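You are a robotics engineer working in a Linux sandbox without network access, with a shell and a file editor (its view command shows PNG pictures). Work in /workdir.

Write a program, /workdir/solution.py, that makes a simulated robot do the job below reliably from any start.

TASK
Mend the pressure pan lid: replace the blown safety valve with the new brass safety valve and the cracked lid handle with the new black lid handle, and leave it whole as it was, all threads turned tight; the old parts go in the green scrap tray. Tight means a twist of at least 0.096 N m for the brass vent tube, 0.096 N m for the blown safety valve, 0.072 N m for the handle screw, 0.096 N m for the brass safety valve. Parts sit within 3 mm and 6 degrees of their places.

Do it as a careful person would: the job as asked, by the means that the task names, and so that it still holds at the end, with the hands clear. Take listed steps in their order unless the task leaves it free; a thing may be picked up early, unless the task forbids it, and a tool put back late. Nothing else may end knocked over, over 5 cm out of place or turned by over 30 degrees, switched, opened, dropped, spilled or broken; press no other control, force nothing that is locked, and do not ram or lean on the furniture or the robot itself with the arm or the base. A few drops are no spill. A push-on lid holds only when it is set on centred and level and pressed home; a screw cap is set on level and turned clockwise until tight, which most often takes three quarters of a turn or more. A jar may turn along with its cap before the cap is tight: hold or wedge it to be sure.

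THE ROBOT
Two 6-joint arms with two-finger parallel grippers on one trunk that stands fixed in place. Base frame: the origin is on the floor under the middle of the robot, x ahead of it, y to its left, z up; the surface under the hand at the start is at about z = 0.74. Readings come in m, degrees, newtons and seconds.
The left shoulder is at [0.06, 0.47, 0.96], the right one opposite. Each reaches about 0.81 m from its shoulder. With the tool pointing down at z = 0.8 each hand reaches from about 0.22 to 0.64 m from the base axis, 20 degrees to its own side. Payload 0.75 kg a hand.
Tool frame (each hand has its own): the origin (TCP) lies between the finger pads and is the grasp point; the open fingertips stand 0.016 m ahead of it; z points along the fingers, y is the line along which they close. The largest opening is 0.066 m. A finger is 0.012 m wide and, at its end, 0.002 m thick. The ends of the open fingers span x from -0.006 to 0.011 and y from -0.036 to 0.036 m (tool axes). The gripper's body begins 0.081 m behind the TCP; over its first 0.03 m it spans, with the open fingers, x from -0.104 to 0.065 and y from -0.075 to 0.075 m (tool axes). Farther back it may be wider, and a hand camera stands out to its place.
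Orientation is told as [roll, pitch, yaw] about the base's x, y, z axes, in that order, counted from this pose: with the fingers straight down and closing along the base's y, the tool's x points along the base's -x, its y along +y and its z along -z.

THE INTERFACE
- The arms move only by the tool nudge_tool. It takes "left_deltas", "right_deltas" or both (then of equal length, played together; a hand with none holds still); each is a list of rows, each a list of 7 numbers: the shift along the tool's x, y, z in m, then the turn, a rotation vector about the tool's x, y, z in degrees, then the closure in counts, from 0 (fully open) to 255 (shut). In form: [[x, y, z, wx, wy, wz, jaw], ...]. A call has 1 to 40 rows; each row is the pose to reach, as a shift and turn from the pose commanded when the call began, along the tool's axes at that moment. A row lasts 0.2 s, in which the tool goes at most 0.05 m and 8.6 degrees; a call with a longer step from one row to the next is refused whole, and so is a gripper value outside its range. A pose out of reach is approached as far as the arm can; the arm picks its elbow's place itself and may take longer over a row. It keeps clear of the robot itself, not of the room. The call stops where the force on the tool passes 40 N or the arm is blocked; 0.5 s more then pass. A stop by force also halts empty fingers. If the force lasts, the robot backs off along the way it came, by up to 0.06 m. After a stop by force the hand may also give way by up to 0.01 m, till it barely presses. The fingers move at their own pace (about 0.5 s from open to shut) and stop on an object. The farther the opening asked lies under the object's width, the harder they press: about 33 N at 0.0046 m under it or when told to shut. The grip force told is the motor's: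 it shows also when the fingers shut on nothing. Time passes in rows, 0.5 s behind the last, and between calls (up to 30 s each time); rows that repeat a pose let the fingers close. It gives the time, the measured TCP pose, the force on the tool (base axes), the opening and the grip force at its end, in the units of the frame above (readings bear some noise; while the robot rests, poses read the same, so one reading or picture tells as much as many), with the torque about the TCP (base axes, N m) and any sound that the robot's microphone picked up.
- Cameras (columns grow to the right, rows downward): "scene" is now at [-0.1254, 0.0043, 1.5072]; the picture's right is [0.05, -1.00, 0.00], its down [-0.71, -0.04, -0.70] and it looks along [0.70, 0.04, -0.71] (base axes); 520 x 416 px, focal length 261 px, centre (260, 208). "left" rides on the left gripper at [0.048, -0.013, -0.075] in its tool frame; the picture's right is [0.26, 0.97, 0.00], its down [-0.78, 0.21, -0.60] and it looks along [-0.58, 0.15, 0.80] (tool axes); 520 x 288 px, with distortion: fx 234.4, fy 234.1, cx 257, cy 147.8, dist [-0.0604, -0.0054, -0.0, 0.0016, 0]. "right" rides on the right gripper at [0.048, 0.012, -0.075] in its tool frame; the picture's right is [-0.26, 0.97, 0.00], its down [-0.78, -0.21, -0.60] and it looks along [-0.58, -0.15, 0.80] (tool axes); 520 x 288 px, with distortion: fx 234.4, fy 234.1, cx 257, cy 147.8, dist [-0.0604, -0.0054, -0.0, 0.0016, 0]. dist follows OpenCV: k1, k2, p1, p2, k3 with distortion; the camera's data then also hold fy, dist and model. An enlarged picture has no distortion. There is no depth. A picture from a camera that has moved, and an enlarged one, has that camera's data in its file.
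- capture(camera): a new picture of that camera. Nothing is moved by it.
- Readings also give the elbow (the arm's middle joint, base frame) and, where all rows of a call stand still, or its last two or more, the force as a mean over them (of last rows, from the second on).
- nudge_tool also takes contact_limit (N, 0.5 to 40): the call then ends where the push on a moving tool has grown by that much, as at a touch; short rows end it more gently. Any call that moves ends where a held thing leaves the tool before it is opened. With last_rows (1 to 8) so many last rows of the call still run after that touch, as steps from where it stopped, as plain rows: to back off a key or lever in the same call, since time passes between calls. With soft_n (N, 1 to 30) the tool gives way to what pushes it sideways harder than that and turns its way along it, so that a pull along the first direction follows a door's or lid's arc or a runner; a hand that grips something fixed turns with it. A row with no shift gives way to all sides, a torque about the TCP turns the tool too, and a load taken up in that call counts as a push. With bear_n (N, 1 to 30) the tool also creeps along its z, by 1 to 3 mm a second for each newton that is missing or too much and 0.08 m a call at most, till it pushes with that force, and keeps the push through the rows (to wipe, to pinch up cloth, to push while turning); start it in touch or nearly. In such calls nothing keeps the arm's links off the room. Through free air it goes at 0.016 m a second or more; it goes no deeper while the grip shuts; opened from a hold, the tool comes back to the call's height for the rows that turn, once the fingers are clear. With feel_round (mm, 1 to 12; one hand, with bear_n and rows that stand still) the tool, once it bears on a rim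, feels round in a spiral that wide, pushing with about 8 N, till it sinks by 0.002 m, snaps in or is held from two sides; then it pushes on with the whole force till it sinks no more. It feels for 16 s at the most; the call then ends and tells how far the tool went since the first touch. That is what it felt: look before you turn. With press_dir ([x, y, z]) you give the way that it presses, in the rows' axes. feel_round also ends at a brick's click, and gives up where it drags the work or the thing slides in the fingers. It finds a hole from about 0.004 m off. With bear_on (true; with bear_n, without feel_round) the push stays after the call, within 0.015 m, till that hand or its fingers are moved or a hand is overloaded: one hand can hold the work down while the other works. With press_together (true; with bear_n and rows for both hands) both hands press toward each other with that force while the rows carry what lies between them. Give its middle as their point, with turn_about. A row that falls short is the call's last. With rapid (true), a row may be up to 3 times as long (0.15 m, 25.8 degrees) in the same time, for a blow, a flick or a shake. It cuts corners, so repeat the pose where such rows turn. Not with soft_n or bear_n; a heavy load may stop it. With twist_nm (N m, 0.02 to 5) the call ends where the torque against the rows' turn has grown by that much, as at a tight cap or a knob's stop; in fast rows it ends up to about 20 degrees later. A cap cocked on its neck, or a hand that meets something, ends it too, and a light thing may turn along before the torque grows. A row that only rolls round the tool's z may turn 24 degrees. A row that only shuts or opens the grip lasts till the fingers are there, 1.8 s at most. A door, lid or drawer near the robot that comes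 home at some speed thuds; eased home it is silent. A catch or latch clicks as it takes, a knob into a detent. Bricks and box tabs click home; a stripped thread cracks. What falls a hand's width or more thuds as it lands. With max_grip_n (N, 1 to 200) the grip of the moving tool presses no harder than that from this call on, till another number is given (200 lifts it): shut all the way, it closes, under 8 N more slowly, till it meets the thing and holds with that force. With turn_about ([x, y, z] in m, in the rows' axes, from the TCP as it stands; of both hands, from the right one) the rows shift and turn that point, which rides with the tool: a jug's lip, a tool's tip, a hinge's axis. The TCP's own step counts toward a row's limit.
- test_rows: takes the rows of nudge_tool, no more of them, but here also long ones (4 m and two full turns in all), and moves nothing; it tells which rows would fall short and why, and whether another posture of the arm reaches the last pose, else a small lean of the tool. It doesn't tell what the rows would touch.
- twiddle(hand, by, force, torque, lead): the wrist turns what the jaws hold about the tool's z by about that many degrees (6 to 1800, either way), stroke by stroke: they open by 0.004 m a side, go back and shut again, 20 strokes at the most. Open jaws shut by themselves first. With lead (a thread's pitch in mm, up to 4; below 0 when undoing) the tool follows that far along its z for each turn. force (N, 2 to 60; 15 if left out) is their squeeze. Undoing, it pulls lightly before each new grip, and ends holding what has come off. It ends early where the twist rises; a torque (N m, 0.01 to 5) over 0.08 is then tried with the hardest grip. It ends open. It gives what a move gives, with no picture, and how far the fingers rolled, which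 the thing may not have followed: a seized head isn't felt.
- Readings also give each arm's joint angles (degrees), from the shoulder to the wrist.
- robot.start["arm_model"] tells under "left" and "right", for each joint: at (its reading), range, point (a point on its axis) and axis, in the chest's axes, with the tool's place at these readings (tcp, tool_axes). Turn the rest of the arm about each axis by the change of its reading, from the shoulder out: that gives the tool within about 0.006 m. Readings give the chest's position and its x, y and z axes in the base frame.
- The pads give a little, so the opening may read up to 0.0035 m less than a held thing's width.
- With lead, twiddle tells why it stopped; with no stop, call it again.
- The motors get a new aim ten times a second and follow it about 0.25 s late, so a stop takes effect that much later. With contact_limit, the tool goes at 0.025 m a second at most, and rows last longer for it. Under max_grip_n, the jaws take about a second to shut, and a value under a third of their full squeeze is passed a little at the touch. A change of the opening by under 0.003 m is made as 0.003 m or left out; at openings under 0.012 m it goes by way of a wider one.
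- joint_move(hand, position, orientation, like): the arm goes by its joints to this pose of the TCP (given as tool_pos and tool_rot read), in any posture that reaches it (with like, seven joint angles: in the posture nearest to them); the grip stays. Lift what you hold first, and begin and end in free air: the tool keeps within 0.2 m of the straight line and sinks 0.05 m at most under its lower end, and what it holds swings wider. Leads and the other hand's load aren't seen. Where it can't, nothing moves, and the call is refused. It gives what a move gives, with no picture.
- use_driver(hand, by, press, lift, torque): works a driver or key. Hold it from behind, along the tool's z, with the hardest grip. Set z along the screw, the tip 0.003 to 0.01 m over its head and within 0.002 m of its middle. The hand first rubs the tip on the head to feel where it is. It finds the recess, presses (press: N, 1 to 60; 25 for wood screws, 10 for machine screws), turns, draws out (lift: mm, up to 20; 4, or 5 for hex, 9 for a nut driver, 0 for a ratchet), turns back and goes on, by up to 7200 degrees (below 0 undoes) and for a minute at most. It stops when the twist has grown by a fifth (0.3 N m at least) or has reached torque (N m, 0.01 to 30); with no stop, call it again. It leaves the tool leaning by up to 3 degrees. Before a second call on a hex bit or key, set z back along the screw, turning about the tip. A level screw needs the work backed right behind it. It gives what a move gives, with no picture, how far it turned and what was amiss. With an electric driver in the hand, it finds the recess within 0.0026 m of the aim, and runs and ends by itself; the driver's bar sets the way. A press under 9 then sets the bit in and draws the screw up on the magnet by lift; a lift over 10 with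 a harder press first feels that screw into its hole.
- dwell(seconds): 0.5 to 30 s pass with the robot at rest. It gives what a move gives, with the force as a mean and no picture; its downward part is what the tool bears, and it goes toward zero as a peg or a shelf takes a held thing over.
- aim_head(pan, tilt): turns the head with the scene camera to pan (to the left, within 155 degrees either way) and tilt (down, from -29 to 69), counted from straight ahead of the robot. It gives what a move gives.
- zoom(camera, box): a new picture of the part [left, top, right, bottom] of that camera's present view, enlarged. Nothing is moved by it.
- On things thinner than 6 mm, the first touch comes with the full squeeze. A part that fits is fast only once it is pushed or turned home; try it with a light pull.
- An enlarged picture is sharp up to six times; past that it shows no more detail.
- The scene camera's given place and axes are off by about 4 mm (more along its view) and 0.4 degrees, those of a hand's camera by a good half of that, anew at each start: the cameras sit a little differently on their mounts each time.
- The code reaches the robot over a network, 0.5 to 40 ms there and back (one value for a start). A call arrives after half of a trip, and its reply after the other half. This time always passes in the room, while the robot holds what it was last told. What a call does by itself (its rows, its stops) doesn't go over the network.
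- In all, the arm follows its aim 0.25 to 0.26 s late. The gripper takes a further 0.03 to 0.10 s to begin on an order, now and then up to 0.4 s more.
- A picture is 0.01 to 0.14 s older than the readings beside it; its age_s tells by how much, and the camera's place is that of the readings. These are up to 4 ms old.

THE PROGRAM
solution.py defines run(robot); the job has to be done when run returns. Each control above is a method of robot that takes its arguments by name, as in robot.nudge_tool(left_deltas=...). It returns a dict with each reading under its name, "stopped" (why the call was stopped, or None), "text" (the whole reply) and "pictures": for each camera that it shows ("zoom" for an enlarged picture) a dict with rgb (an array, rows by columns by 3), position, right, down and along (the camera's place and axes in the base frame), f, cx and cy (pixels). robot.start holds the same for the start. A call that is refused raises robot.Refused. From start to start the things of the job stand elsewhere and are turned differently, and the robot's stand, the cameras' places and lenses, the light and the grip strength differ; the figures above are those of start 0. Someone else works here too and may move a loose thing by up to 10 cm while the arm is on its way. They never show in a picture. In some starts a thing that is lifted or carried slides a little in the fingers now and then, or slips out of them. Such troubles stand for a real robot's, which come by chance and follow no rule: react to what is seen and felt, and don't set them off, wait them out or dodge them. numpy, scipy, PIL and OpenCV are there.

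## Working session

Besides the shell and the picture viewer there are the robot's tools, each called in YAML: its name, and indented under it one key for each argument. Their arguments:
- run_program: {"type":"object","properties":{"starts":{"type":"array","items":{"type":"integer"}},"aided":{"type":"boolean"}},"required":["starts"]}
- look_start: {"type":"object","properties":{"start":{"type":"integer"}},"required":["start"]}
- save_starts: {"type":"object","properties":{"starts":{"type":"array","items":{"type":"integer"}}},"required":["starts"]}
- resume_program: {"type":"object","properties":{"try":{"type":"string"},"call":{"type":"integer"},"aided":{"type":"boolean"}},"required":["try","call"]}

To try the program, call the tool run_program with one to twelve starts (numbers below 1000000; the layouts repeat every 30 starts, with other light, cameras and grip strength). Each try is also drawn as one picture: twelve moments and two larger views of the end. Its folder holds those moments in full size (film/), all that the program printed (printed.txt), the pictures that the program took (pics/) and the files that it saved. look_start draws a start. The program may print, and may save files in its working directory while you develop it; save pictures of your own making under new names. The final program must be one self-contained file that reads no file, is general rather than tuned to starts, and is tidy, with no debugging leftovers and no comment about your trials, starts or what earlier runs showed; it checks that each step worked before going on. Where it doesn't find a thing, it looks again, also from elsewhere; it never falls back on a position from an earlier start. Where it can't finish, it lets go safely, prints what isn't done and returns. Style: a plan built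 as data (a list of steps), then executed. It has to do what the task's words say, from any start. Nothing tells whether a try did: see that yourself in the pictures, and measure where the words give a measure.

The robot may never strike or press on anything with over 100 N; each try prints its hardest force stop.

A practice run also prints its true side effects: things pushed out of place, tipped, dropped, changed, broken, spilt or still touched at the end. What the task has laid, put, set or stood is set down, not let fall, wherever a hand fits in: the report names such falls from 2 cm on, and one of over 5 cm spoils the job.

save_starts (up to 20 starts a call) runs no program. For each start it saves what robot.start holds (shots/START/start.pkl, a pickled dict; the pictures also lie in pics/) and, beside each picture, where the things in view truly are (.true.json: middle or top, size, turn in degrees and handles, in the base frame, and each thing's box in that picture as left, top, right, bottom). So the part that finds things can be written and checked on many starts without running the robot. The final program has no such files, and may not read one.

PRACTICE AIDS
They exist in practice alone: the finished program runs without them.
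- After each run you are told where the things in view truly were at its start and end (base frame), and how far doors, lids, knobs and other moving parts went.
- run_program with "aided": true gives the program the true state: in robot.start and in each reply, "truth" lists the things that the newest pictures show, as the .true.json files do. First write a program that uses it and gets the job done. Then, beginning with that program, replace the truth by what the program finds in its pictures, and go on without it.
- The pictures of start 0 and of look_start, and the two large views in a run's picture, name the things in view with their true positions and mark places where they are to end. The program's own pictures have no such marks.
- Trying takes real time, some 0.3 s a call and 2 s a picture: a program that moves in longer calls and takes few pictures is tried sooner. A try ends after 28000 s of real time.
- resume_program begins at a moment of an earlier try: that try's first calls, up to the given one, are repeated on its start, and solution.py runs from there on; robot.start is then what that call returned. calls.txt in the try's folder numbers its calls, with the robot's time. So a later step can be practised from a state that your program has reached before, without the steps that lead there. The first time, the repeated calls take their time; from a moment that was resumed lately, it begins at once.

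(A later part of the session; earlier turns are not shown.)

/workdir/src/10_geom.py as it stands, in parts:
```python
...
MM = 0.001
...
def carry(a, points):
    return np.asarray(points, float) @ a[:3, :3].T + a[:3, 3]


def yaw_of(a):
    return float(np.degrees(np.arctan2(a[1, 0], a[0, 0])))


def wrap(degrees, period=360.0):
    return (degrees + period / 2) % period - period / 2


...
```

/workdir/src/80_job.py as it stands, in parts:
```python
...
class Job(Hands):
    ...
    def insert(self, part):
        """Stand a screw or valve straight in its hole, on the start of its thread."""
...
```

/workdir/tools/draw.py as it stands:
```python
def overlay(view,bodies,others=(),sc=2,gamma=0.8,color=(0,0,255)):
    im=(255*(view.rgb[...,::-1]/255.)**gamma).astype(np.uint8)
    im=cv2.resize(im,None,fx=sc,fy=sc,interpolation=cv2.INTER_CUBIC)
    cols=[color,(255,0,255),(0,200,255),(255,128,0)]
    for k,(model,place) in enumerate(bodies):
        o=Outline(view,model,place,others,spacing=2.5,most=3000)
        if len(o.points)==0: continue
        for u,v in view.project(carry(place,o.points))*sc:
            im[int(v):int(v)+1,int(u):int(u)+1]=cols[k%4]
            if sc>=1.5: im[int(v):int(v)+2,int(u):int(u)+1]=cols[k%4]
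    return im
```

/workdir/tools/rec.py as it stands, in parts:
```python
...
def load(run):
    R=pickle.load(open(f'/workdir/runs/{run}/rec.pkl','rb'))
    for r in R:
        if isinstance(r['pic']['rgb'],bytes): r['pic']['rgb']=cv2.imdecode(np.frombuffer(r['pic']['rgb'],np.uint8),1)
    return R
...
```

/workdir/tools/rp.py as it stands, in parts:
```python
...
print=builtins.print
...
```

```bash
cd /workdir; awk '/STEP 5 /,/>>>/' runs/038_start70/log.txt | cut -c1-220 | head -50; echo; python3 /tmp/w/l1.py 2>/dev/null | grep '^038' | cut -c1-170
```

```text
#409 STEP 5 stand the outer screw in the rack t 736.4 real 1591
#411    travel l 2 to [380.8  48.4 853.4] miss [ 2.8 -0.4  3.9 -1.  -0.1  0.4]
#413   sight l lid 0.75 n1222 w0 [-2.2 -3.2  0.2 -0.1  0.2 -1.4] offs [ 0.5  0.2 -0.3 -1.7  0.6  0.7] at 399 158 y-100.4 TRUE 398 146 760 y-101 t0 1.1s
#413   refit l outer screw 0.85 n236 w0 moved [ 0.7  0.2  0.3 -0.3  0.5  0.1] on lid [110.7   0.2  57.1] y102 t0 TRUE 379 49 790 y-145 t0
#413  TAKE left outer screw cost 4.0 lean 7 open 23 tip [ 0.   4.7 -1.1] q [ 50.  40.  78.   7.  56. 139.]
#416    travel l 3 to [379.2  54.1 832.7] miss [-0.2  0.2 -0.8  0.3  0.1 -0.3]
#418   sight l lid 0.73 n1034 w0 [ 0.8 -1.3  0.9  0.  -0.1  0. ] offs [ 0.4  0.4 -0.4 -1.7  0.7  0.6] at 399 158 y-100.3 TRUE 398 146 760 y-101 t0 2.8s
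#418   refit l outer screw 0.84 n233 w0 moved [-0.6  0.3 -0.1  0.1 -0.3  0. ] on lid [110.1   0.5  57. ] y102 t0 TRUE 379 49 790 y-145 t0
#420     settle 1 [ 0.5  0.9 -0.4  0.3  0.1  0.4]
#422   sight l lid 0.73 n898 w0 [ 0.4 -0.4  0.3  0.  -0.  -0.2] offs [ 0.3  0.4 -0.4 -1.7  0.7  0.7] at 399 158 y-100.4 TRUE 398 146 760 y-101 t0 1.7s
#422   refit l outer screw 0.85 n230 w0 moved [-0.1  0.  -0.   0.5 -0.2 -0. ] on lid [109.9   0.5  57. ] y102 t0 TRUE 379 49 790 y-145 t0
#423     line_up 1 [  0.5  -0.  -11.2  -0.3  -0.4   0.1]
#424     plumb off 1.1 F [-0.7  0.4  2.3]
#431     line_up 7 [-0.5  1.1 -3.5  0.2 -0.3 -0. ]
#433     sink 2 left 1.4 xyz [380.3  55.6 798.1] F [-3.2  2.7  2. ]
#434     grip l 0.0 7.4 32.5
#435     plumb off -5.0 F [  8.1 -10.4  -7.5]
#436   follows False [0.7, 0.66]
#437     plumb off -9.9 F [ 6.9 -7.8 -9.4]
#438   refit l outer screw 0.74 n124 w0 moved [-0.7  0.3  0.7 -2.  -9.5  0. ] on left [ 5.5  0.2 17.7] y-90 t10 TRUE 378 55 803 y-151 t4
#438  PUT left outer screw repair tray [-30.3   0.   22. ] 0 cost 2.2 lean 17 open 23 q [ -1.  20. 127.  33.  32.  69.]
#440 SOUND ['heard: thud, thud, thud, thud']
#441    travel l 3 to [393.9 433.6 812. ] miss [ 1.  -1.8  0.8  0.3 -0.5 -0.3]
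#443   sight l repair tray 0.11 n460 w1 [ 0. -0. -0.  0.  0.  0.] offs [ 0.3  0.4 -0.4 -1.7  0.7  0.7] at 427 409 y6.4 TRUE 429 408 760 y-84 t0 2.4s
#443 >>> Setback in 'stand the outer screw in the rack': the repair tray is not where it was

038_60   inner r 0.51 up  6.5 out -1.5 | up 21.4 out -3.7 dq [-0.8  0.   0.   0.9] [-1.6  0.1  0.   1.8] Fz -5 -4 tilt 0.0
038_60   outer r 0.52 up  8.1 out  0.7 | up 22.2 out  0.4 dq [-0.8 -0.1  0.1  0.6] [-1.6  0.   0.   1.2] Fz -4 -4 tilt 0.0
038_60   blown r 0.23 up  0.0 out -0.1 | up  0.1 out -0.1 dq [0. 0. 0. 0.] [0.  0.  0.1 0.1] Fz -0 0 tilt 1.0
038_61   inner r 0.53 up  8.6 out -0.1 | up 23.0 out -1.0 dq [-1.1  0.4  0.2  0.3] [-1.6  0.   0.   1.3] Fz -3 -4 tilt 1.0
038_61   outer r 0.54 up  6.8 out -1.7 | up 21.3 out -3.9 dq [-0.8  0.  -0.2  1. ] [-1.9  0.4 -0.2  1. ] Fz -4 -4 tilt 1.0
038_61   blown r 0.52 up  6.1 out -1.8 | up 20.3 out -3.5 dq [-0.6 -0.1 -0.1  1.1] [-1.7  0.  -0.4  1.7] Fz -6 -3 tilt 0.0
038_62   inner r 0.52 up  6.6 out -0.5 | up 18.3 out -3.1 dq [-0.8  0.  -0.2  0.6] [-1.3  0.1 -0.1  1.6] Fz -4 -5 tilt 2.0
038_62   outer r 0.53 up  4.9 out -2.1 | up 23.7 out -2.5 dq [-0.4  0.   0.   1.1] [-2.1 -0.1 -0.2  1.6] Fz -5 -3 tilt 1.0
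038_62   blown r 0.23 up  0.0 out  0.0 | up  0.0 out  0.0 dq [-0.1  0.   0.   0. ] [0. 0. 0. 0.] Fz -1 -1 tilt 1.0
038_64   inner r 0.51 up  5.8 out -1.7 | up 21.1 out -4.3 dq [-0.6 -0.1  0.   1. ] [-1.6  0.   0.   1.9] Fz -5 -5 tilt 1.0
038_64   outer r 0.52 up  7.9 out  0.4 | up 23.1 out -1.7 dq [-0.9  0.  -0.1  0.4] [-1.8  0.2 -0.2  1.6] Fz -4 -4 tilt 1.0
038_64   blown r 0.23 up  0.0 out  0.0 | up  0.0 out -0.1 dq [0. 0. 0. 0.] [0. 0. 0. 0.] Fz 0 0 tilt 1.0
038_67   inner r 0.52 up  9.3 out  0.2 | up 22.2 out -3.3 dq [-1.1  0.2  0.   0.5] [-1.3 -0.2  0.   2. ] Fz -4 -5 tilt 1.0
038_67   outer r 0.53 up  7.4 out  1.5 | up 22.7 out -0.5 dq [-0.7 -0.1 -0.1  0.3] [-1.8  0.1  0.   1.7] Fz -4 -5 tilt 0.0
038_67   blown r 0.23 up  0.0 out -0.1 | up  0.1 out -0.1 dq [0. 0. 0. 0.] [0. 0. 0. 0.] Fz -0 -0 tilt 1.0
038_68   inner r 0.51 up  6.3 out -2.0 | up 20.6 out -4.9 dq [-0.6 -0.1  0.1  1.2] [-1.6  0.  -0.2  2. ] Fz -5 -5 tilt 3.0
038_68   outer r 0.52 up  4.8 out -1.6 | up 23.5 out -1.7 dq [-0.5 -0.1  0.1  0.8] [-2.   0.  -0.1  1.6] Fz -5 -4 tilt 0.0
038_68   blown r 0.47 up  5.8 out -0.6 | up 21.1 out -1.9 dq [-0.5 -0.3 -0.1  1.1] [-2.   0.1  0.   1.6] Fz -6 -4 tilt 0.0
038_69   inner r 0.49 up  6.6 out -0.0 | up 19.7 out -4.4 dq [-0.8  0.   0.1  0.5] [-1.5  0.   0.   2.3] Fz -4 -4 tilt 0.0
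038_69   outer r 0.50 up  6.0 out -0.6 | up 24.4 out -0.8 dq [-0.7  0.  -0.2  0.7] [-2.2  0.  -0.3  1.5] Fz -4 -4 tilt 0.0
038_69   blown r 0.47 up  7.8 out -0.0 | up 23.2 out -0.6 dq [-1.   0.   0.   0.7] [-2.   0.  -0.2  1.7] Fz -5 -5 tilt 1.0
038_70   inner r 0.52 up  4.3 out -3.1 | up 25.2 out -2.2 dq [-0.5 -0.1  0.2  1.2] [-2.3  0.   0.   1.4] Fz -4 -3 tilt 1.0
038_70   outer r 0.53 up  4.0 out -2.4 | up 14.0 out -6.6 dq [-0.7  0.4 -0.3  0.5] [-1.4  0.3 -0.4  1.5] Fz -8 -9 tilt 10.0
038_71   inner r 0.54 up  5.7 out -0.9 | up 22.5 out -2.1 dq [-0.7  0.2  0.1  0.5] [-1.9  0.1 -0.1  1.4] Fz -4 -4 tilt 0.0
038_71   outer r 0.54 up  5.3 out -1.8 | up 21.9 out -3.1 dq [-0.5 -0.2 -0.1  1.1] [-1.7 -0.2 -0.1  1.8] Fz -5 -4 tilt 0.0
038_71   blown r 0.52 up  9.3 out  1.5 | up 21.7 out -0.3 dq [-1.1  0.2 -0.2  0.2] [-1.5  0.  -0.6  1.5] Fz -4 -5 tilt 0.0
038_72   inner r 0.54 up  4.4 out -2.4 | up 20.6 out -4.6 dq [-0.4 -0.2  0.2  1.1] [-1.7  0.1 -0.1  1.8] Fz -5 -4 tilt 3.0
038_72   outer r 0.55 up  5.6 out -1.5 | up 19.3 out -5.1 dq [-0.7  0.2  0.   0.6] [-1.5  0.  -0.1  2. ] Fz -4 -5 tilt 1.0
038_72   blown r 0.53 up 10.5 out -0.4 | up 24.0 out -0.8 dq [-1.2  0.  -0.4  1.2] [-1.6 -0.1 -0.4  1.3] Fz -4 -4 tilt 0.0
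038_73   inner r 0.52 up  6.5 out -1.2 | up 21.1 out -2.2 dq [-0.7 -0.1  0.1  1. ] [-1.6  0.   0.   1.4] Fz -4 -4 tilt 1.0
038_73   outer r 0.53 up  9.6 out  0.1 | up 22.1 out  0.8 dq [-1.1  0.   0.1  0.7] [-1.4  0.1 -0.2  0.8] Fz -4 -4 tilt 0.0
038_73   blown r 0.23 up  0.1 out  0.0 | up  0.1 out -0.0 dq [0. 0. 0. 0.] [0. 0. 0. 0.] Fz -0 0 tilt 1.0
038_78   inner r 0.51 up  7.5 out -1.8 | up 21.9 out -4.0 dq [-0.8  0.   0.1  1.1] [-1.5 -0.2  0.   1.9] Fz -3 -5 tilt 1.0
038_78   outer r 0.52 up  5.1 out -1.6 | up 24.7 out -1.1 dq [-0.6 -0.1 -0.1  1. ] [-2.2  0.  -0.2  1.4] Fz -4 -4 tilt 0.0
038_78   blown r 0.23 up  0.0 out  0.0 | up  0.1 out -0.1 dq [0. 0. 0. 0.] [0. 0. 0. 0.] Fz 1 -1 tilt 1.0
```

```bash
cd /workdir; sed -n 95,286p src/20_vision.py; cat src/30_models.py
```

```text
            keep &= ~hidden(view.eye, carry(place, points), [(other, where)], margin)
        self.view = view
        self.points, self.weights = points[keep], weights[edge][keep]
        self.tangents = unit((ends - starts)[edge][keep])

    def in_picture(self, place):
        pixels = self.view.project(carry(place, self.points))
        along = unit(self.view.project(carry(place, self.points + 1e-4 * self.tangents)) - pixels)
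        return pixels, along, along[:, ::-1] * (1, -1)

    def evidence(self, place):
        """For each point, how clearly an edge there stands out from the picture's grain."""
        pixels, along, across = self.in_picture(place)
        line = pixels[:, None] + across[:, None] * np.arange(-10, 11)[:, None]
        tone = tone_of(sum(self.view.read(self.view.smooth, line + 1.5 * k * along[:, None]) for k in range(-2, 3)) / 5)
        strength = np.sqrt(((tone[:, 2:] - tone[:, :-2]) ** 2).mean(2))
        return np.clip((strength[:, 8:11].max(1) - 0.012) / (2 * np.median(strength, axis=1) + 0.008) - 0.5, 0, 1)

    def match(self, place, spread):
        """For each point the likeliest edge near it: where it is, its normal and how clear it is."""
        reach = int(np.clip(2.5 * spread, 3, 40)) + 2
        pixels, along, across = self.in_picture(place)
        line = pixels[:, None] + across[:, None] * np.arange(-reach - 1, reach + 2)[:, None]
        colour = sum(self.view.read(self.view.smooth, line + step * along[:, None]) for step in (-1.5, 0, 1.5)) / 3
        strength, steep = (np.sqrt(((x[:, 2:] - x[:, :-2]) ** 2).mean(2)) for x in (tone_of(colour), colour))
        strength *= self.view.inside(line[:, 1:-1], 1)
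        mid, before, after = strength[:, 3:-3], strength[:, 2:-4], strength[:, 4:-2]
        clear = np.clip(mid - 0.025, 0, None) / (mid + 0.06) * (mid >= before) * (mid > after)
        best = (clear * np.exp(-0.5 * (np.arange(3 - reach, reach - 2) / spread) ** 2)).argmax(1)
        rows, top = np.arange(len(pixels)), best + 3
        for _ in range(2):
            top = top - 1 + np.stack([steep[rows, top + k] for k in (-1, 0, 1)]).argmax(0)
        before, mid, after = (steep[rows, top + k] for k in (-1, 0, 1))
        offsets = top - reach + np.clip(0.5 * (after - before) / np.maximum(2 * mid - before - after, 1e-6), -0.5, 0.5)
        return pixels + across * offsets[:, None], across, clear[rows, best]


def tone_of(colour):
    return np.log(colour + 22)


def tinted(colour, tint):
    """Which colours lie within a tint: the ranges of its warmth, its greenness and its brightness."""
    red, green, blue = np.moveaxis(np.log(colour + 8), -1, 0)
    traits = np.stack([red - blue, green - (red + blue) / 2, colour.mean(-1)], -1)
    return ((traits > np.min(tint, 1)) & (traits < np.max(tint, 1))).all(-1)


def hidden(eye, points, bodies, margin):
    out = np.zeros(len(points), bool)
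    for model, place in bodies:
        back = inv(place)
        local_eye, local = carry(back, eye), carry(back, points)
        for part in model:
            if part.blocks and len(points):
                out |= part.hides(local_eye, local, margin)
    return out


Rider = namedtuple("Rider", "model seat expected doubt about")
Fit = namedtuple("Fit", "place score count doubt seats", defaults=(0.0, 0, None, ()))


def doubts(shift_by, turn_by, axes=np.eye(3)):
    """The covariance of a place that is unsure along (m) and round (degrees) three axes."""
    both = np.kron(np.eye(2), axes)
    return both @ np.diag(np.r_[np.broadcast_to(shift_by, 3), np.broadcast_to(turn_by, 3)] ** 2 + 1e-12) @ both.T


def fit(views, model, place, doubt, about=(0, 0, 0), others=(), start=2.0 * MM, expected=None, riders=()):
    """Slide a model onto its edges, and with it the `riders` that have some play on it. `doubt` is how far it
    may stray from `expected`, along and round its own axes at the point `about`; `start` is how far off its
    edges may be at first. The score is the share of the edges that the pictures confirm."""
    bodies = [Rider(model, place, place if expected is None else expected, doubt, np.asarray(about, float)), *riders]
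    seats, slack = [body.seat for body in bodies], np.linalg.cholesky(block_diag(*(body.doubt for body in bodies)))
    for step, share in enumerate((1, 1, 0.7, 0.5, 0.35, 0.25, 0.15, 0.1, 0.05, 0, 0)):
        places = [seats[0]] + [seats[0] @ seat for seat in seats[1:]]
        if step % 4 == 0:
            near = [(body.model, where, 0.0) for body, where in zip(bodies, places)]
            outlines = [(k, Outline(view, body.model or view.model, places[k], [*others, *near[:k], *near[k + 1:]]))
                        for view in views for k, body in enumerate(bodies)]
            outlines = [(k, outline) for k, outline in outlines if len(outline.points) > 3]
        if not outlines:
            return Fit(place)
        rows = []
        for k, outline in outlines:
            view, points = outline.view, carry(places[k], outline.points)
            scale, pixels = view.scale(carry(places[0], about)), view.project(points)
            spread = max(share * start * scale, 1.0, 0.2 * MM * scale)
            goal, across, clear = outline.match(places[k], spread)
            pull = ((view.project(points + 1e-5 * np.eye(3)[:, None]) - pixels) * across).sum(2).T / 1e-5
            slope = np.zeros((len(points), len(bodies), 2, 3))
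            for j in {0, k}:
                lever = points - carry(places[j], bodies[j].about)
                slope[:, j] = np.stack([pull, np.radians(np.cross(lever, pull))], 1) @ places[j][:3, :3]
            worth = min(0.15, 50 / sum(len(other.points) for _, other in outlines if other.view is view))
            rows.append((slope.reshape(len(points), -1), ((goal - pixels) * across).sum(1), clear * outline.weights,
                         outline.weights, np.full(len(points), spread), np.full(len(points), worth)))
        slope, miss, weight, full, spread, worth = (np.concatenate(column) for column in zip(*rows))
        strayed = np.concatenate([twist_of(inv(body.expected) @ seat, body.about) for body, seat in zip(bodies, seats)])
        move, scaled = np.zeros(len(slack)), slope @ slack
        for _ in range(4):
            trust = worth * weight / (spread ** 2 * 0.5 + (miss - slope @ move) ** 2)
            left = np.linalg.inv(scaled.T @ (scaled * trust[:, None]) + np.eye(len(slack)))
            move = slack @ left @ (scaled.T @ (trust * miss) - np.linalg.solve(slack, strayed))
        seats = [seat @ twist(part, body.about) for body, seat, part in zip(bodies, seats, move.reshape(-1, 6))]
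    score = (np.minimum(weight * 2, full) * (np.abs(miss - slope @ move) < 1.2 * spread)).sum() / full.sum()
    return Fit(seats[0], float(score), len(miss), (slack @ left @ slack.T)[:6, :6], seats[1:])


def responses(view, shrink):
    """For eight directions, how clearly an edge runs across each at every pixel of the shrunk picture."""
    small = cv2.resize(tone_of(view.smooth), None, fx=1 / shrink, fy=1 / shrink, interpolation=cv2.INTER_AREA)
    gx, gy = (cv2.Sobel(small, cv2.CV_32F, dx, 1 - dx) / 4 for dx in (1, 0))
    xx, xy, yy = (gx * gx).mean(2), (gx * gy).mean(2), (gy * gy).mean(2)
    strength = np.sqrt(xx + yy)
    clear = np.clip(strength - 0.02, 0, None) / (strength + 0.07)
    maps = []
    for a in np.arange(8) * np.pi / 8:
        share = (xx * np.cos(a) ** 2 + xy * np.sin(2 * a) + yy * np.sin(a) ** 2) / (xx + yy + 1e-9)
        maps.append((clear * (share ** 3 - 0.3)).astype(np.float32))
    return maps


def seek(view, model, places, reach, about=(0, 0, 0), others=(), grain=0.8 * MM, keep=3, level=False, apart=0.0,
         patch=None):
    """Slide the outline of each trial place across the picture by up to `reach`, at its distance or else
    `level`. Gives the best scores with their places, which lie `apart` from each other or stem from different
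    trials. A `patch` is points inside the model and a mask of where the picture has their colour."""
    scale = view.scale(carry(places[0], about))
    shrink = max(1, int(round(grain * scale)))
    span = int(np.ceil(reach * scale / shrink))
    maps = responses(view, shrink)
    if patch:
        maps.append(cv2.resize(patch[1].astype(np.float32), maps[0].shape[::-1], interpolation=cv2.INTER_AREA))
    maps = [np.pad(m, span + 1) for m in maps]
    found, blot = [], max(2, int(apart * scale / shrink))
    for place in places:
        outline = Outline(view, model, place, others, spacing=max(3.0, 1.5 * shrink), most=250)
        if len(outline.points) < 8:
            continue
        pixels, _, across = outline.in_picture(place)
        bins = np.round(np.arctan2(across[:, 1], across[:, 0]) * 8 / np.pi).astype(int) % 8
        marks = list(zip(pixels, bins, outline.weights / outline.weights.sum()))
        if patch:
            inner = view.project(carry(place, patch[0]))
            marks += [(pixel, 8, 0.25 / len(inner)) for pixel in inner[view.inside(inner, 1)]]
        total = np.zeros((2 * span + 1,) * 2, np.float32)
        for pixel, k, weight in marks:
            u, v = (pixel / shrink).astype(int) + 1
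            total += weight * maps[k][v:v + 2 * span + 1, u:u + 2 * span + 1]
        for _ in range(keep if apart or len(places) < 12 else 1):
            v, u = np.unravel_index(total.argmax(), total.shape)
            point = carry(place, about)
            pixel = view.project(point) + (np.array([u, v]) - span) * shrink
            there = (view.at_height(pixel, point[2]) if level
                     else view.eye + view.rays(pixel) * view.focal[0] / view.scale(point))
            found.append((float(total[v, u]), pose(there - point) @ place))
            total[max(v - blot, 0):v + blot + 1, max(u - blot, 0):u + blot + 1] = -1
    best = []
    for score, place in sorted(found, key=lambda f: -f[0]):
        if len(best) < keep and all(np.linalg.norm(carry(place, about) - carry(other, about)) >= apart for _, other in best):
            best.append((score, place))
    return best


def find(views, model, place, doubt, about, others, riders=()):
    """Seek a model as far round a place as the doubt allows, then fit it."""
    spread, whole = np.sqrt(np.diag(doubt)), model + [part for rider in riders for part in moved(rider.model, rider.seat)]
    reach = max(min(3 * spread[:3].max(), 35 * MM), 2 * spread[:3].max(), 3 * MM)
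    shown = views[0].height / views[0].scale(carry(place, about))
    size = min(max(np.abs(part.points - about).max() for part in whole), shown / 2)
    grain = max(reach / 14, np.radians(spread[3:].max()) * size / 12, 0.3 * MM)
    pitch = np.degrees(2.5 * grain / size)
    turns = np.array(list(product(*(range(-steps, steps + 1) for steps in (2.5 * spread[3:] / pitch).astype(int)))))
    turns = turns if len(turns) < 150 else turns[np.count_nonzero(turns, axis=1) < 2]
    trials = [place @ twist(np.r_[0, 0, 0, pitch * steps], about) for steps in turns]
    peaks = [start for _, start in seek(views[0], whole, trials, reach, about, others, grain, keep=2)]
    starts = [(start, 4 * grain) for start in [place] + peaks[:1]] + [(start, 1.7 * grain) for start in peaks]
    return max((fit(views, model, start, doubt, about, others, min(off, 0.15 * size), place, riders) for start, off in starts),
               key=score_of)


def find_any(views, model, place, guesses, about, others, riders=()):
    """`find` with ever wider doubts, till the fit is good. Gives the best fit and which doubt led to it."""
    fits = []
    for doubt in guesses:
        fits.append(find(views, model, place, doubt, about, others, riders))
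        if fits[-1].score > GOOD:
            break
    which = int(np.argmax([seen.score - 0.04 * k for k, seen in enumerate(fits)]))
    return fits[which], which


# ---------------------------------------------------------------- the things, in mm
# Every part of the lid is drawn where it sits on the whole lid: origin on the table under the lid's
# middle, x along the handle. Screws and valves have their origin under the middle of the head.

def sections(*cuts):
    return [(x, side * y, z) for x, y, heights in cuts for side in (-1, 1) for z in heights]


def pair(corners, opening, **options):
    return [Solid([(x, side * (opening / MM / 2 + y), z) for x, y, z in corners], **options) for side in (-1, 1)]


def basin(half_x, half_y, corner, wall, top, chamfer=0):
    """A tray: its outline, its floor and its four walls."""
    outline = [p for x in (-1, 1) for y in (-1, 1) for z, inset in ((0, chamfer), (2 * chamfer, 0), (top, 0))
               for p in circle(corner - inset, z, x * (half_x - corner), y * (half_y - corner), 24)]
    return ([Solid(outline, fold=60, blocks=False), box(-half_x + 3, half_x - 3, half_y - 3, 0, 4, weight=0)]
            + [box(side * half_x, side * (half_x - wall), half_y - corner / 2, 0, top, weight=0) for side in (-1, 1)]
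            + [box(corner / 2 - half_x, half_x - corner / 2, wall / 2, 0, top, side * (half_y - wall / 2), weight=0)
               for side in (-1, 1)])


FINGER_END = [(-1.7, -0.07, 16), (8.34, -0.07, 16), (-1.7, 1.5, 16), (8.34, 1.5, 16)]
FINGER_TIP = FINGER_END + [(-12.2, 2.8, -14), (13, 2.8, -14), (-4, 19, -14), (14.2, 14.8, -14)]
FINGER = FINGER_END + [(-30.4, 7.8, -66), (21.1, 7.8, -66), (-8, 49.3, -66), (24.4, 37.8, -66)]
KNUCKLE = [(x, y, z) for y in (9, 27) for x, z in ((15, -24.5), (21.5, -39), (27.7, -51), (12, -70), (0, -70))]
FINGER_POINTS = np.vstack([samples(pair(FINGER_TIP, 0)[1:], 3.5 * MM), samples(pair(FINGER, 0)[1:] + pair(KNUCKLE, 0)[1:], 12 * MM)])
BODY_POINTS = MM * np.array([(x, y, -74) for x in np.linspace(-110, 70, 10) for y in np.linspace(-80, 80, 7)]
                            + [(x, y, -115) for x in (-110, 70) for y in np.linspace(-80, 80, 7)]
                            + [(x, y, -57) for x in (45, 70) for y in (-35, 0, 35)])
TIP = np.array([0.0, 0.0, 16 * MM])


def fingers(opening):
    return pair(FINGER_TIP, opening, fold=180)


def hand(opening):
    return pair(FINGER, opening, weight=0) + pair(KNUCKLE, opening, weight=0)


def hand_points(opening):
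    finger = FINGER_POINTS + (0, opening / 2, 0)
    return np.vstack([finger, finger * (1, -1, 1), BODY_POINTS])


SWAY = 0.03 * np.maximum(TIP[2] - 0.02 - hand_points(0.0)[:, 2], 0.0)

SCREW = [lathe([(4.55, 0), (4.55, 2.8), (3.68, 4)]), Ring(0, 0, 4, 2.78), lathe([(2, -18), (2.5, -17.3), (2.5, 0)], fold=60, weight=2)]
VALVE = [lathe([(10.35, 0), (10.35, 10.9)], n=6), lathe([(4.45, 10.9), (4.45, 12)]), lathe([(3.9, -7), (3.9, 0)])]
GUARD = [box(77, 121, 13, 50, 52), box(121, 123, 16.8, 50, 72)] + [Ring(x, 0, 52, 3.33) for x in (86, 110)]
HANDLE = [box(74, 124, 15, 36, 50),
          rounded(sections((36, 9.24, (53.2, 54.4)), (71.1, 11.94, (53.2, 54.4))), 3),
          rounded(sections((127.5, 10.7, (36.1, 46)), (160.6, 8.07, (36.1, 46))), 4),
          rounded(sections((160.6, 8.07, (36.1, 46)), (242, 11.4, (36.1, 46)), (247.4, 9.25, (36.1, 46)),
                           (250.9, 5.7, (36.1, 46))), 4),
          rounded(sections((235.9, 7.55, (3, 36)), (245.2, 7.55, (3, 36))), 3)]
HANDLE += [Ring(x, 0, 50, 3.16) for x in (86, 110)]
LID = [lathe([(98.3, 0), (98.3, 17.9)], n=96), lathe([(88.05, 20.3), (75.1, 26.6)], n=96),
       lathe([(11, 26.7), (9.5, 36.4)]), lathe([(10.5, 28.7), (9.53, 36.4)], 46), Ring(46, 0, 36.4, 4.4),
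       box(75.4, 121.8, 13.55, 21, 36), lathe([(14.67, 46.7), (14.67, 67.85), (7.8, 71.4)]), lathe([(7.8, 71.4), (7.8, 80.7)])]
LID += [part for x in (86, 110) for part in (lathe([(4.82, 36), (4.82, 39.8), (4, 41.45)], x), Ring(x, 0, 41.45, 2.6))]
STUDS, STUD_THREAD = 5.4 * MM, 2.65 * MM
RACK_TOP, RACK_HOLES = 19.0, ((-30.3, 3.1), (-70.4, 3.1), (-115.5, 4.45))
TRAY = basin(160, 110, 17, 5, 12.5) + [box(-134, -12.3, 13, 4, RACK_TOP), box(-66.3, -50.6, 19.5, 4, 40, 65.5)]
TRAY += [Ring(x, 0, RACK_TOP, radius, weight=2) for x, radius in RACK_HOLES]
SCRAP = basin(149.3, 79.2, 14, 4, 29, 2)
DRIVER = moved([lathe([(10, -101), (15.5, -95), (16, -55), (14, -30), (10.5, -17)], n=24, fold=180),
                lathe([(10.5, -17), (11, -5), (7, 0)], n=24, fold=180), lathe([(2.5, 0), (2.5, 102)], n=12, fold=180)],
               pose((0, 0, 13 * MM), turn((0, 93.4, 0))))
```

```bash
cd /workdir; cat > /tmp/w/y2.py <<'E'
import sys,re,glob; sys.path.insert(0,'/workdir/tools')
from rp import *
for d in sorted(glob.glob('/workdir/runs/%s_*'%sys.argv[1])):
    D=pickle.load(open(d+'/calls.pkl','rb')); S=D['states']
    out=[]
    for k in [14,15,16,17,18,19,20,21,22,'end']:
        if k in S:
            T=pickle.loads(S[k])['things']
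            out.append('%s:%4.1f/%4.1f'%(k,yaw_of(T['new handle']['seat']),yaw_of(T['guard']['seat']) if T['guard']['holder']=='lid' else 0))
    print(d[-7:],' '.join(out))
    if 'end' in S:
        T=pickle.loads(S['end'])['things']; h=T['new handle']['seat']; g=T['guard']['seat']
        print('     handle off at 98/143/245:',[np.round((carry(h,(x*MM,0,0.04))-(x*MM,0,0.04))[:2]*1e3,1).tolist() for x in (98,143,245)],'guard',np.round((carry(g,(0.1,0,0.05))-(0.1,0,0.05))[:2]*1e3,1))
E
python3 /tmp/w/y2.py 038; ls runs/038_start69; tail -30 runs/038_start69/printed.txt
```

```text
start60 14:-1.2/ 0.0 15:-1.2/-0.1 16: 0.5/ 0.4 17:-0.2/-0.2 18:-0.4/-0.3 19: 1.6/-0.5 20: 1.6/-0.8 21: 1.3/-1.0 22: 1.4/-1.0 end: 1.4/-0.4
     handle off at 98/143/245: [[0.5, 0.3], [0.5, 1.4], [0.4, 4.0]] guard [-0.1 -0. ]
start61 14:-0.2/ 0.0 15: 0.1/ 0.7 16: 0.8/ 1.1 17: 0.2/-1.2 18: 0.6/ 0.7 19:-1.7/ 1.3 20:-1.7/ 2.4 21:-1.5/ 2.0 22:-1.3/ 2.0 end:-1.5/ 1.3
     handle off at 98/143/245: [[-0.1, -0.6], [-0.1, -1.8], [-0.2, -4.6]] guard [ 0.7 -0.7]
start62 14: 0.6/ 0.0 15: 0.5/-0.6 16: 1.2/-0.2 17: 1.2/ 1.1 18: 0.7/-1.1 19:-2.5/-0.3 20:-1.8/ 0.3 21:-1.8/ 1.0 22:-1.8/ 1.0 end:-1.0/ 1.0
     handle off at 98/143/245: [[-0.4, 0.1], [-0.4, -0.7], [-0.5, -2.5]] guard [0.6 0.3]
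start64 14: 0.1/ 0.0 15: 1.0/ 0.1 16: 0.6/ 0.5 17:-0.1/-0.3 18:-0.0/-2.3 19:-0.0/ 4.4 20:-0.0/ 4.3 21:-0.5/ 5.1 22:-0.3/ 4.9 end:-0.2/ 5.0
     handle off at 98/143/245: [[-0.3, -0.1], [-0.3, -0.3], [-0.3, -0.6]] guard [0.6 0.3]
start67 14: 0.2/ 0.0 15: 0.5/ 0.4 16: 0.4/ 0.3 17: 1.7/ 0.5 18: 0.7/-1.6 19: 0.1/-0.7 20:-0.1/-0.9 21: 0.2/-0.4 22: 0.2/-0.3 end: 0.1/-0.8
     handle off at 98/143/245: [[-0.3, -0.3], [-0.3, -0.1], [-0.3, 0.1]] guard [-0.2 -0. ]
start68 14: 1.1/ 0.0 15: 0.5/ 0.0 16: 0.2/-1.5 17:-0.4/-0.4 18: 0.1/-0.8 19: 0.1/ 4.4 20: 0.0/ 4.3 21: 0.1/ 3.7 22: 0.2/ 3.8 end: 0.2/ 3.8
     handle off at 98/143/245: [[-0.4, -0.1], [-0.4, 0.1], [-0.4, 0.5]] guard [ 0.  -0.4]
start69 14: 0.7/ 0.0 15:-0.1/ 0.2 16: 1.0/-0.4 17: 2.2/ 0.9 18: 1.5/-1.4 19: 1.9/ 0.1 20: 1.9/-0.4 21: 2.0/-0.2 22: 1.8/-0.4 end: 2.0/ 0.1
     handle off at 98/143/245: [[0.8, -0.2], [0.8, 1.4], [0.8, 5.0]] guard [ 0.9 -0.2]
start70 end: 0.0/ 3.5
     handle off at 98/143/245: [[-144.4, 65.9], [-144.4, 65.9], [-144.4, 65.9]] guard [-0.7 -0.3]
start71 14: 0.2/ 0.0 15: 0.4/ 0.3 16: 0.8/ 0.7 17: 0.8/ 4.4 18: 1.0/ 0.7 19: 0.3/-0.9 20: 0.2/-1.2 21: 0.7/-0.9 22: 0.6/-1.0 end: 0.0/-1.0
     handle off at 98/143/245: [[-0.6, 0.3], [-0.6, 0.3], [-0.6, 0.4]] guard [-0.2 -0.9]
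start72 14: 0.3/ 0.0 15: 0.0/-0.1 16: 0.7/ 0.2 17: 0.6/ 1.3 18:-1.0/-0.1 19:-0.4/ 1.2 20: 0.0/ 1.2 21: 0.0/ 1.1 22: 0.0/ 1.0 end:-0.0/ 1.0
     handle off at 98/143/245: [[-0.2, -0.5], [-0.2, -0.6], [-0.2, -0.6]] guard [-0.5 -0.7]
start73 14:-0.4/ 0.0 15: 0.6/-0.4 16: 0.4/ 0.2 17:-0.2/ 0.3 18: 2.0/ 1.6 19: 0.8/-0.7 20: 0.3/-0.8 21: 0.8/-0.6 22: 0.7/-0.7 end: 0.4/-1.0
     handle off at 98/143/245: [[0.5, -0.6], [0.5, -0.2], [0.5, 0.4]] guard [-0.6 -0.9]
start78 14: 1.1/ 0.0 15: 0.8/ 0.2 16: 0.6/ 0.8 17: 0.3/ 1.4 18: 3.1/-0.2 19:-1.0/ 0.6 20:-1.4/ 0.5 21:-1.0/ 0.8 22:-1.2/ 0.6 end:-1.5/-0.2
     handle off at 98/143/245: [[0.4, -0.5], [0.4, -1.7], [0.4, -4.5]] guard [-0.8  0.7]
calls.pkl
calls.txt
film
film.png
log.txt
pics
pics.pkl
printed.txt
solution.py
left: [] real 4840
```

```bash
cd /workdir; python3 - <<'E'
import pickle,json
D=pickle.load(open('runs/038_start69/calls.pkl','rb'))
for c in D['calls'][::-1]:
    if c['reply'].get('truth') and len(c['reply']['truth'])>3:
        for t in c['reply']['truth']: print(t)
        break
print()
for t in D['begin'].get('truth',[]): print(t)
E
```

```text
{'name': 'pressure pan lid', 'centre': [0.471, 0.182, 0.76], 'size': [0.221, 0.198, 0.041], 'yaw': -72.0, 'tilt': 0, 'foot_top_z': [0.74, 0.781]}
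{'name': 'black lid handle', 'centre': [0.514, 0.057, 0.769], 'size': [0.222, 0.031, 0.057], 'yaw': -69.0, 'tilt': 0, 'foot_top_z': [0.74, 0.797]}
{'name': 'steel hand guard', 'centre': [0.499, 0.097, 0.801], 'size': [0.046, 0.034, 0.022], 'yaw': -72.0, 'tilt': 0, 'foot_top_z': [0.79, 0.812]}
{'name': 'small whistle weight', 'centre': [0.467, 0.193, 0.802], 'size': [0.03, 0.03, 0.036], 'yaw': -72.0, 'tilt': 0, 'foot_top_z': [0.784, 0.82]}
{'name': 'handle screw', 'centre': [0.495, 0.111, 0.785], 'size': [0.009, 0.009, 0.022], 'yaw': 179.0, 'tilt': 0, 'foot_top_z': [0.774, 0.796]}
{'name': 'handle screw', 'centre': [0.502, 0.089, 0.785], 'size': [0.009, 0.009, 0.022], 'yaw': -1.0, 'tilt': 0, 'foot_top_z': [0.774, 0.796]}
{'name': 'blown safety valve', 'centre': [0.393, -0.117, 0.753], 'size': [0.021, 0.018, 0.019], 'yaw': -61.0, 'tilt': 0, 'foot_top_z': [0.744, 0.763]}
{'name': 'cracked lid handle', 'centre': [0.484, -0.174, 0.752], 'size': [0.222, 0.031, 0.057], 'yaw': 179.0, 'tilt': 13, 'foot_top_z': [0.7, 0.805]}
{'name': 'scrap tray', 'top': [0.487, -0.151, 0.744], 'size': [0.152, 0.292], 'yaw': -90.0}
{'name': 'repair tray', 'centre': [0.498, 0.447, 0.76], 'size': [0.22, 0.32, 0.04], 'yaw': -91.0, 'tilt': 0, 'foot_top_z': [0.74, 0.78]}
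{'name': 'cross screwdriver', 'centre': [0.498, 0.385, 0.759], 'size': [0.204, 0.034, 0.031], 'yaw': -1.0, 'tilt': 0, 'foot_top_z': [0.744, 0.775], 'handles': [[0.441, 0.385, 0.759]]}

{'name': 'pressure pan lid', 'centre': [0.471, 0.181, 0.76], 'size': [0.221, 0.198, 0.041], 'yaw': -70.0, 'tilt': 0, 'foot_top_z': [0.74, 0.781]}
{'name': 'black lid handle', 'centre': [0.499, 0.513, 0.773], 'size': [0.222, 0.031, 0.057], 'yaw': -1.0, 'tilt': 0, 'foot_top_z': [0.744, 0.801]}
{'name': 'steel hand guard', 'centre': [0.502, 0.098, 0.801], 'size': [0.046, 0.034, 0.022], 'yaw': -70.0, 'tilt': 0, 'foot_top_z': [0.79, 0.812]}
{'name': 'brass vent tube', 'centre': [0.467, 0.192, 0.787], 'size': [0.017, 0.015, 0.035], 'yaw': -70.0, 'tilt': 0, 'foot_top_z': [0.769, 0.804]}
{'name': 'small whistle weight', 'centre': [0.467, 0.192, 0.802], 'size': [0.03, 0.03, 0.036], 'yaw': -70.0, 'tilt': 0, 'foot_top_z': [0.784, 0.82]}
{'name': 'brass safety valve', 'centre': [0.447, 0.574, 0.749], 'size': [0.021, 0.018, 0.019], 'yaw': 134.0, 'tilt': 90, 'foot_top_z': [0.74, 0.758]}
{'name': 'cracked lid handle', 'centre': [0.517, 0.057, 0.769], 'size': [0.222, 0.031, 0.057], 'yaw': -70.0, 'tilt': 0, 'foot_top_z': [0.74, 0.797]}
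{'name': 'scrap tray', 'top': [0.487, -0.151, 0.744], 'size': [0.152, 0.292], 'yaw': -90.0}
{'name': 'green scrap tray', 'centre': [0.487, -0.151, 0.755], 'size': [0.16, 0.3, 0.03], 'yaw': -90.0, 'tilt': 0, 'foot_top_z': [0.74, 0.77]}
{'name': 'cross screwdriver', 'centre': [0.498, 0.386, 0.759], 'size': [0.204, 0.034, 0.031], 'yaw': -1.0, 'tilt': 0, 'foot_top_z': [0.744, 0.775], 'handles': [[0.442, 0.386, 0.759]]}
{'name': 'repair tray', 'centre': [0.499, 0.448, 0.76], 'size': [0.22, 0.32, 0.04], 'yaw': -91.0, 'tilt': 0, 'foot_top_z': [0.74, 0.78]}
```

```bash
cd /workdir; cat > /tmp/w/y3.py <<'E'
import sys,re,glob; sys.path.insert(0,'/workdir/tools')
from rp import *
for s in sys.argv[1:]:
    D=pickle.load(open('/workdir/runs/038_start%s/calls.pkl'%s,'rb')); S=D['states']
    a,b=pickle.loads(S[17])['call'],pickle.loads(S[20])['call']
    print(s,a,pickle.loads(S[18])['call'],pickle.loads(S[19])['call'],b)
    for l in D['looks']:
        if a<=l['n']<=b and l['f']=='refit' and 'after' in l:
            T=pickle.loads(l['after'])['things']; t=T[l['thing']]
            tr={x['name']:x for x in D['calls'][l['n']-1]['reply'].get('truth',[]) if 'centre' in x and x['centre'][2]<0.84}
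            ty=lambda n: wrap(tr[n]['yaw']-tr['pressure pan lid']['yaw']) if n in tr and 'pressure pan lid' in tr else 99
            print('  ',l['n'],l['thing'][:5],'rise %.1f wound %d'%(t['seat'][2,3]*1e3-52,t['wound']),'h %.1f g %.1f'%(yaw_of(T['new handle']['seat']),yaw_of(T['guard']['seat'])),'true h %d g %d'%(ty('black lid handle'),ty('steel hand guard')))
E
python3 /tmp/w/y3.py 64 68
```

```text
64 1078 1105 1235 1313
   1078 outer rise 4.8 wound 0 h -0.1 g -0.3 true h 0 g 0
   1084 outer rise 5.2 wound 0 h 0.2 g 0.3 true h 0 g 0
   1089 outer rise 5.0 wound 0 h 0.2 g 0.3 true h 0 g 0
   1095 outer rise 5.1 wound 0 h -0.1 g 0.3 true h 0 g 0
   1101 outer rise 4.3 wound 380 h -0.0 g -2.3 true h 1 g -2
   1110 inner rise 5.2 wound 0 h -2.2 g -0.4 true h -2 g 0
   1115 inner rise 4.9 wound 0 h -2.2 g -0.4 true h -2 g 0
   1128 inner rise 4.7 wound 0 h -2.1 g -0.4 true h -2 g 0
   1135 inner rise 4.8 wound 0 h -2.2 g -0.4 true h -2 g 0
   1145 inner rise 4.8 wound 0 h -2.2 g -0.4 true h -2 g 0
   1150 inner rise 4.9 wound 0 h -2.2 g -0.3 true h -2 g 0
   1156 inner rise 4.1 wound 380 h -2.1 g 0.8 true h -2 g 0
   1165 inner rise 4.0 wound 380 h -2.0 g 1.0 true h -2 g 0
   1169 inner rise 4.0 wound 380 h -2.0 g -0.2 true h -2 g 0
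   1176 inner rise 4.1 wound 380 h -2.1 g -0.3 true h -2 g 0
   1182 inner rise 3.4 wound 760 h -0.6 g 0.9 true h -1 g 0
   1192 inner rise 3.4 wound 760 h -0.6 g 0.9 true h -1 g 0
   1198 inner rise 2.5 wound 1140 h -1.2 g -0.7 true h -1 g -1
   1204 inner rise 2.4 wound 1140 h -1.2 g -0.4 true h -1 g -1
   1212 inner rise 1.8 wound 1520 h -1.2 g -0.1 true h -1 g 0
   1220 inner rise 1.2 wound 1900 h -0.2 g 1.2 true h -1 g 1
   1228 inner rise 0.3 wound 2280 h 0.0 g 3.9 true h 0 g 5
   1232 inner rise 0.2 wound 2280 h -0.0 g 4.4 true h 0 g 5
   1239 inner rise 0.3 wound 2318 h 0.0 g 2.7 true h 0 g 5
   1250 inner rise 0.3 wound 2355 h 0.0 g 3.9 true h 0 g 5
   1257 inner rise 0.1 wound 2355 h 0.0 g 4.5 true h 0 g 5
   1268 inner rise 0.3 wound 2354 h -0.1 g 2.7 true h 0 g 5
   1273 inner rise 0.2 wound 2354 h 0.0 g 5.3 true h 0 g 5
   1284 inner rise 0.3 wound 2355 h 0.0 g 4.4 true h 0 g 6
   1294 inner rise 0.3 wound 2355 h -0.0 g 3.8 true h 0 g 6
   1305 inner rise 0.3 wound 2355 h -0.0 g 4.4 true h 0 g 6
   1311 inner rise 0.3 wound 2355 h -0.0 g 4.3 true h 0 g 6
68 1342 1370 1499 1584
   1342 outer rise 4.9 wound 0 h -0.4 g -0.4 true h 1 g 1
   1347 outer rise 5.0 wound 0 h -0.5 g -0.5 true h 1 g 1
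   1352 outer rise 5.3 wound 0 h -0.4 g -0.5 true h 1 g 1
   1360 outer rise 5.5 wound 0 h -0.4 g -0.8 true h 1 g 1
   1366 outer rise 4.5 wound 380 h 0.1 g -0.8 true h 1 g 1
   1375 inner rise 5.3 wound 0 h 0.5 g -0.0 true h 1 g 0
   1381 inner rise 5.4 wound 0 h 0.5 g -0.0 true h 1 g 0
   1393 inner rise 5.5 wound 0 h 0.5 g 0.1 true h 1 g 0
   1400 inner rise 5.5 wound 0 h 0.5 g 0.0 true h 1 g 0
   1403 inner rise 5.5 wound 0 h 0.5 g 0.0 true h 1 g 0
   1409 inner rise 4.4 wound 380 h -0.3 g 2.1 true h 0 g 2
   1413 inner rise 4.5 wound 380 h -0.4 g 2.0 true h 0 g 2
   1416 inner rise 4.5 wound 380 h -0.4 g 2.0 true h 0 g 2
   1422 inner rise 3.8 wound 760 h 0.7 g 1.7 true h 1 g 1
   1425 inner rise 3.8 wound 760 h 0.7 g 1.7 true h 1 g 1
   1435 inner rise 3.8 wound 760 h 0.7 g 1.7 true h 1 g 1
   1440 inner rise 3.8 wound 760 h 0.7 g 1.8 true h 1 g 1
   1446 inner rise 2.9 wound 1140 h 0.7 g 1.5 true h 1 g 1
   1455 inner rise 2.9 wound 1140 h 0.8 g 1.6 true h 1 g 1
   1461 inner rise 2.2 wound 1520 h 1.0 g 0.2 true h 1 g 0
   1465 inner rise 2.3 wound 1520 h 1.0 g 0.3 true h 1 g 0
   1468 inner rise 2.3 wound 1520 h 0.9 g 0.3 true h 1 g 0
   1476 inner rise 1.4 wound 1860 h 1.1 g 4.5 true h 2 g 5
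   1488 inner rise 1.5 wound 1860 h 1.1 g 4.5 true h 2 g 5
   1496 inner rise 0.6 wound 2209 h 0.1 g 4.4 true h 0 g 4
   1503 inner rise 0.5 wound 2323 h 0.1 g 4.4 true h 1 g 5
   1514 inner rise 0.3 wound 2360 h 0.1 g 4.4 true h 0 g 4
   1525 inner rise 0.5 wound 2360 h 0.0 g 4.3 true h 0 g 4
   1530 inner rise 0.4 wound 2360 h 0.0 g 4.3 true h 0 g 4
   1541 inner rise 0.4 wound 2360 h 0.0 g 4.3 true h 0 g 4
   1547 inner rise 0.4 wound 2360 h 0.0 g 4.3 true h 0 g 4
   1558 inner rise 0.6 wound 2360 h 0.1 g 4.3 true h 0 g 4
   1570 inner rise 0.5 wound 2360 h 0.1 g 4.3 true h 0 g 4
   1582 inner rise 0.4 wound 2360 h 0.0 g 4.3 true h 0 g 4
```

```bash
cd /workdir; for s in 60 62 72 73 68 71; do echo "== $s"; grep -n 'STOPPED\|>>>\|SOUND' runs/038_start$s/log.txt | cut -c1-200; done
```

```text
== 60
618:#729 STOPPED stopped in row 8 (left hand): the torque grew by the amount asked; the commanded pose is now the measured one
629:#738 STOPPED stopped in row 3 (left hand): the torque grew by the amount asked; the commanded pose is now the measured one
806:#946 >>> Setback in 'stand the inner screw in its hole': the inner screw does not go into its place
1165:#1386 STOPPED stopped in row 4 (left hand): the torque grew by the amount asked; the commanded pose is now the measured one
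1388:#1621 >>> left: [] real 4983
== 62
713:#832 STOPPED stopped in row 3 (left hand): the torque grew by the amount asked; the commanded pose is now the measured one
732:#851 STOPPED stopped in row 3 (left hand): the torque grew by the amount asked; the commanded pose is now the measured one
962:#1154 STOPPED stopped in row 2 (left hand): the force on the tool passed its limit at 40 N (the readings are from after the stop); the commanded pose is now the measured one
963:#1154 >>> Setback in 'start the outer screw on its thread': the left arm stopped: stopped in row 2 (left hand): the force on the tool passed its limit at 40 N (the readings are from after the stop
1380:#1651 >>> left: [] real 5047
== 72
274:#305 STOPPED stopped in row 23 (left hand): the force on the tool passed its limit at 40 N (the readings are from after the stop); the commanded pose is now the measured one
712:#854 STOPPED stopped in row 9 (left hand): the torque grew by the amount asked; the commanded pose is now the measured one
723:#863 STOPPED stopped in row 3 (left hand): the torque grew by the amount asked; the commanded pose is now the measured one
1428:#1741 STOPPED stopped in row 9 (left hand): the torque grew by the amount asked; the commanded pose is now the measured one
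1496:#1823 >>> left: [] real 5444
== 73
270:#313 STOPPED stopped in row 34 (left hand): the held thing left the tool; the commanded pose is now the measured one
659:#783 STOPPED stopped in row 6 (left hand): the torque grew by the amount asked; the commanded pose is now the measured one
670:#792 STOPPED stopped in row 3 (left hand): the torque grew by the amount asked; the commanded pose is now the measured one
920:#1157 STOPPED stopped in row 24 (left hand): the force on the tool passed its limit at 40 N (the readings are from after the stop); the commanded pose is now the measured one
1312:#1601 >>> left: [] real 4923
== 68
613:#714 >>> Setback in 'stand the new valve in its hole': the new valve is not where it was
887:#1026 STOPPED stopped in row 3 (left hand): the torque grew by the amount asked; the commanded pose is now the measured one
898:#1035 STOPPED stopped in row 3 (left hand): the torque grew by the amount asked; the commanded pose is now the measured one
1519:#1791 >>> left: [] real 5268
== 71
557:#696 >>> Setback in 'stand the new valve in its hole': the new valve is not where it was
664:#835 STOPPED stopped in row 3 (left hand): the torque grew by the amount asked; the commanded pose is now the measured one
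675:#844 STOPPED stopped in row 3 (left hand): the torque grew by the amount asked; the commanded pose is now the measured one
1349:#1654 >>> left: [] real 5276
```

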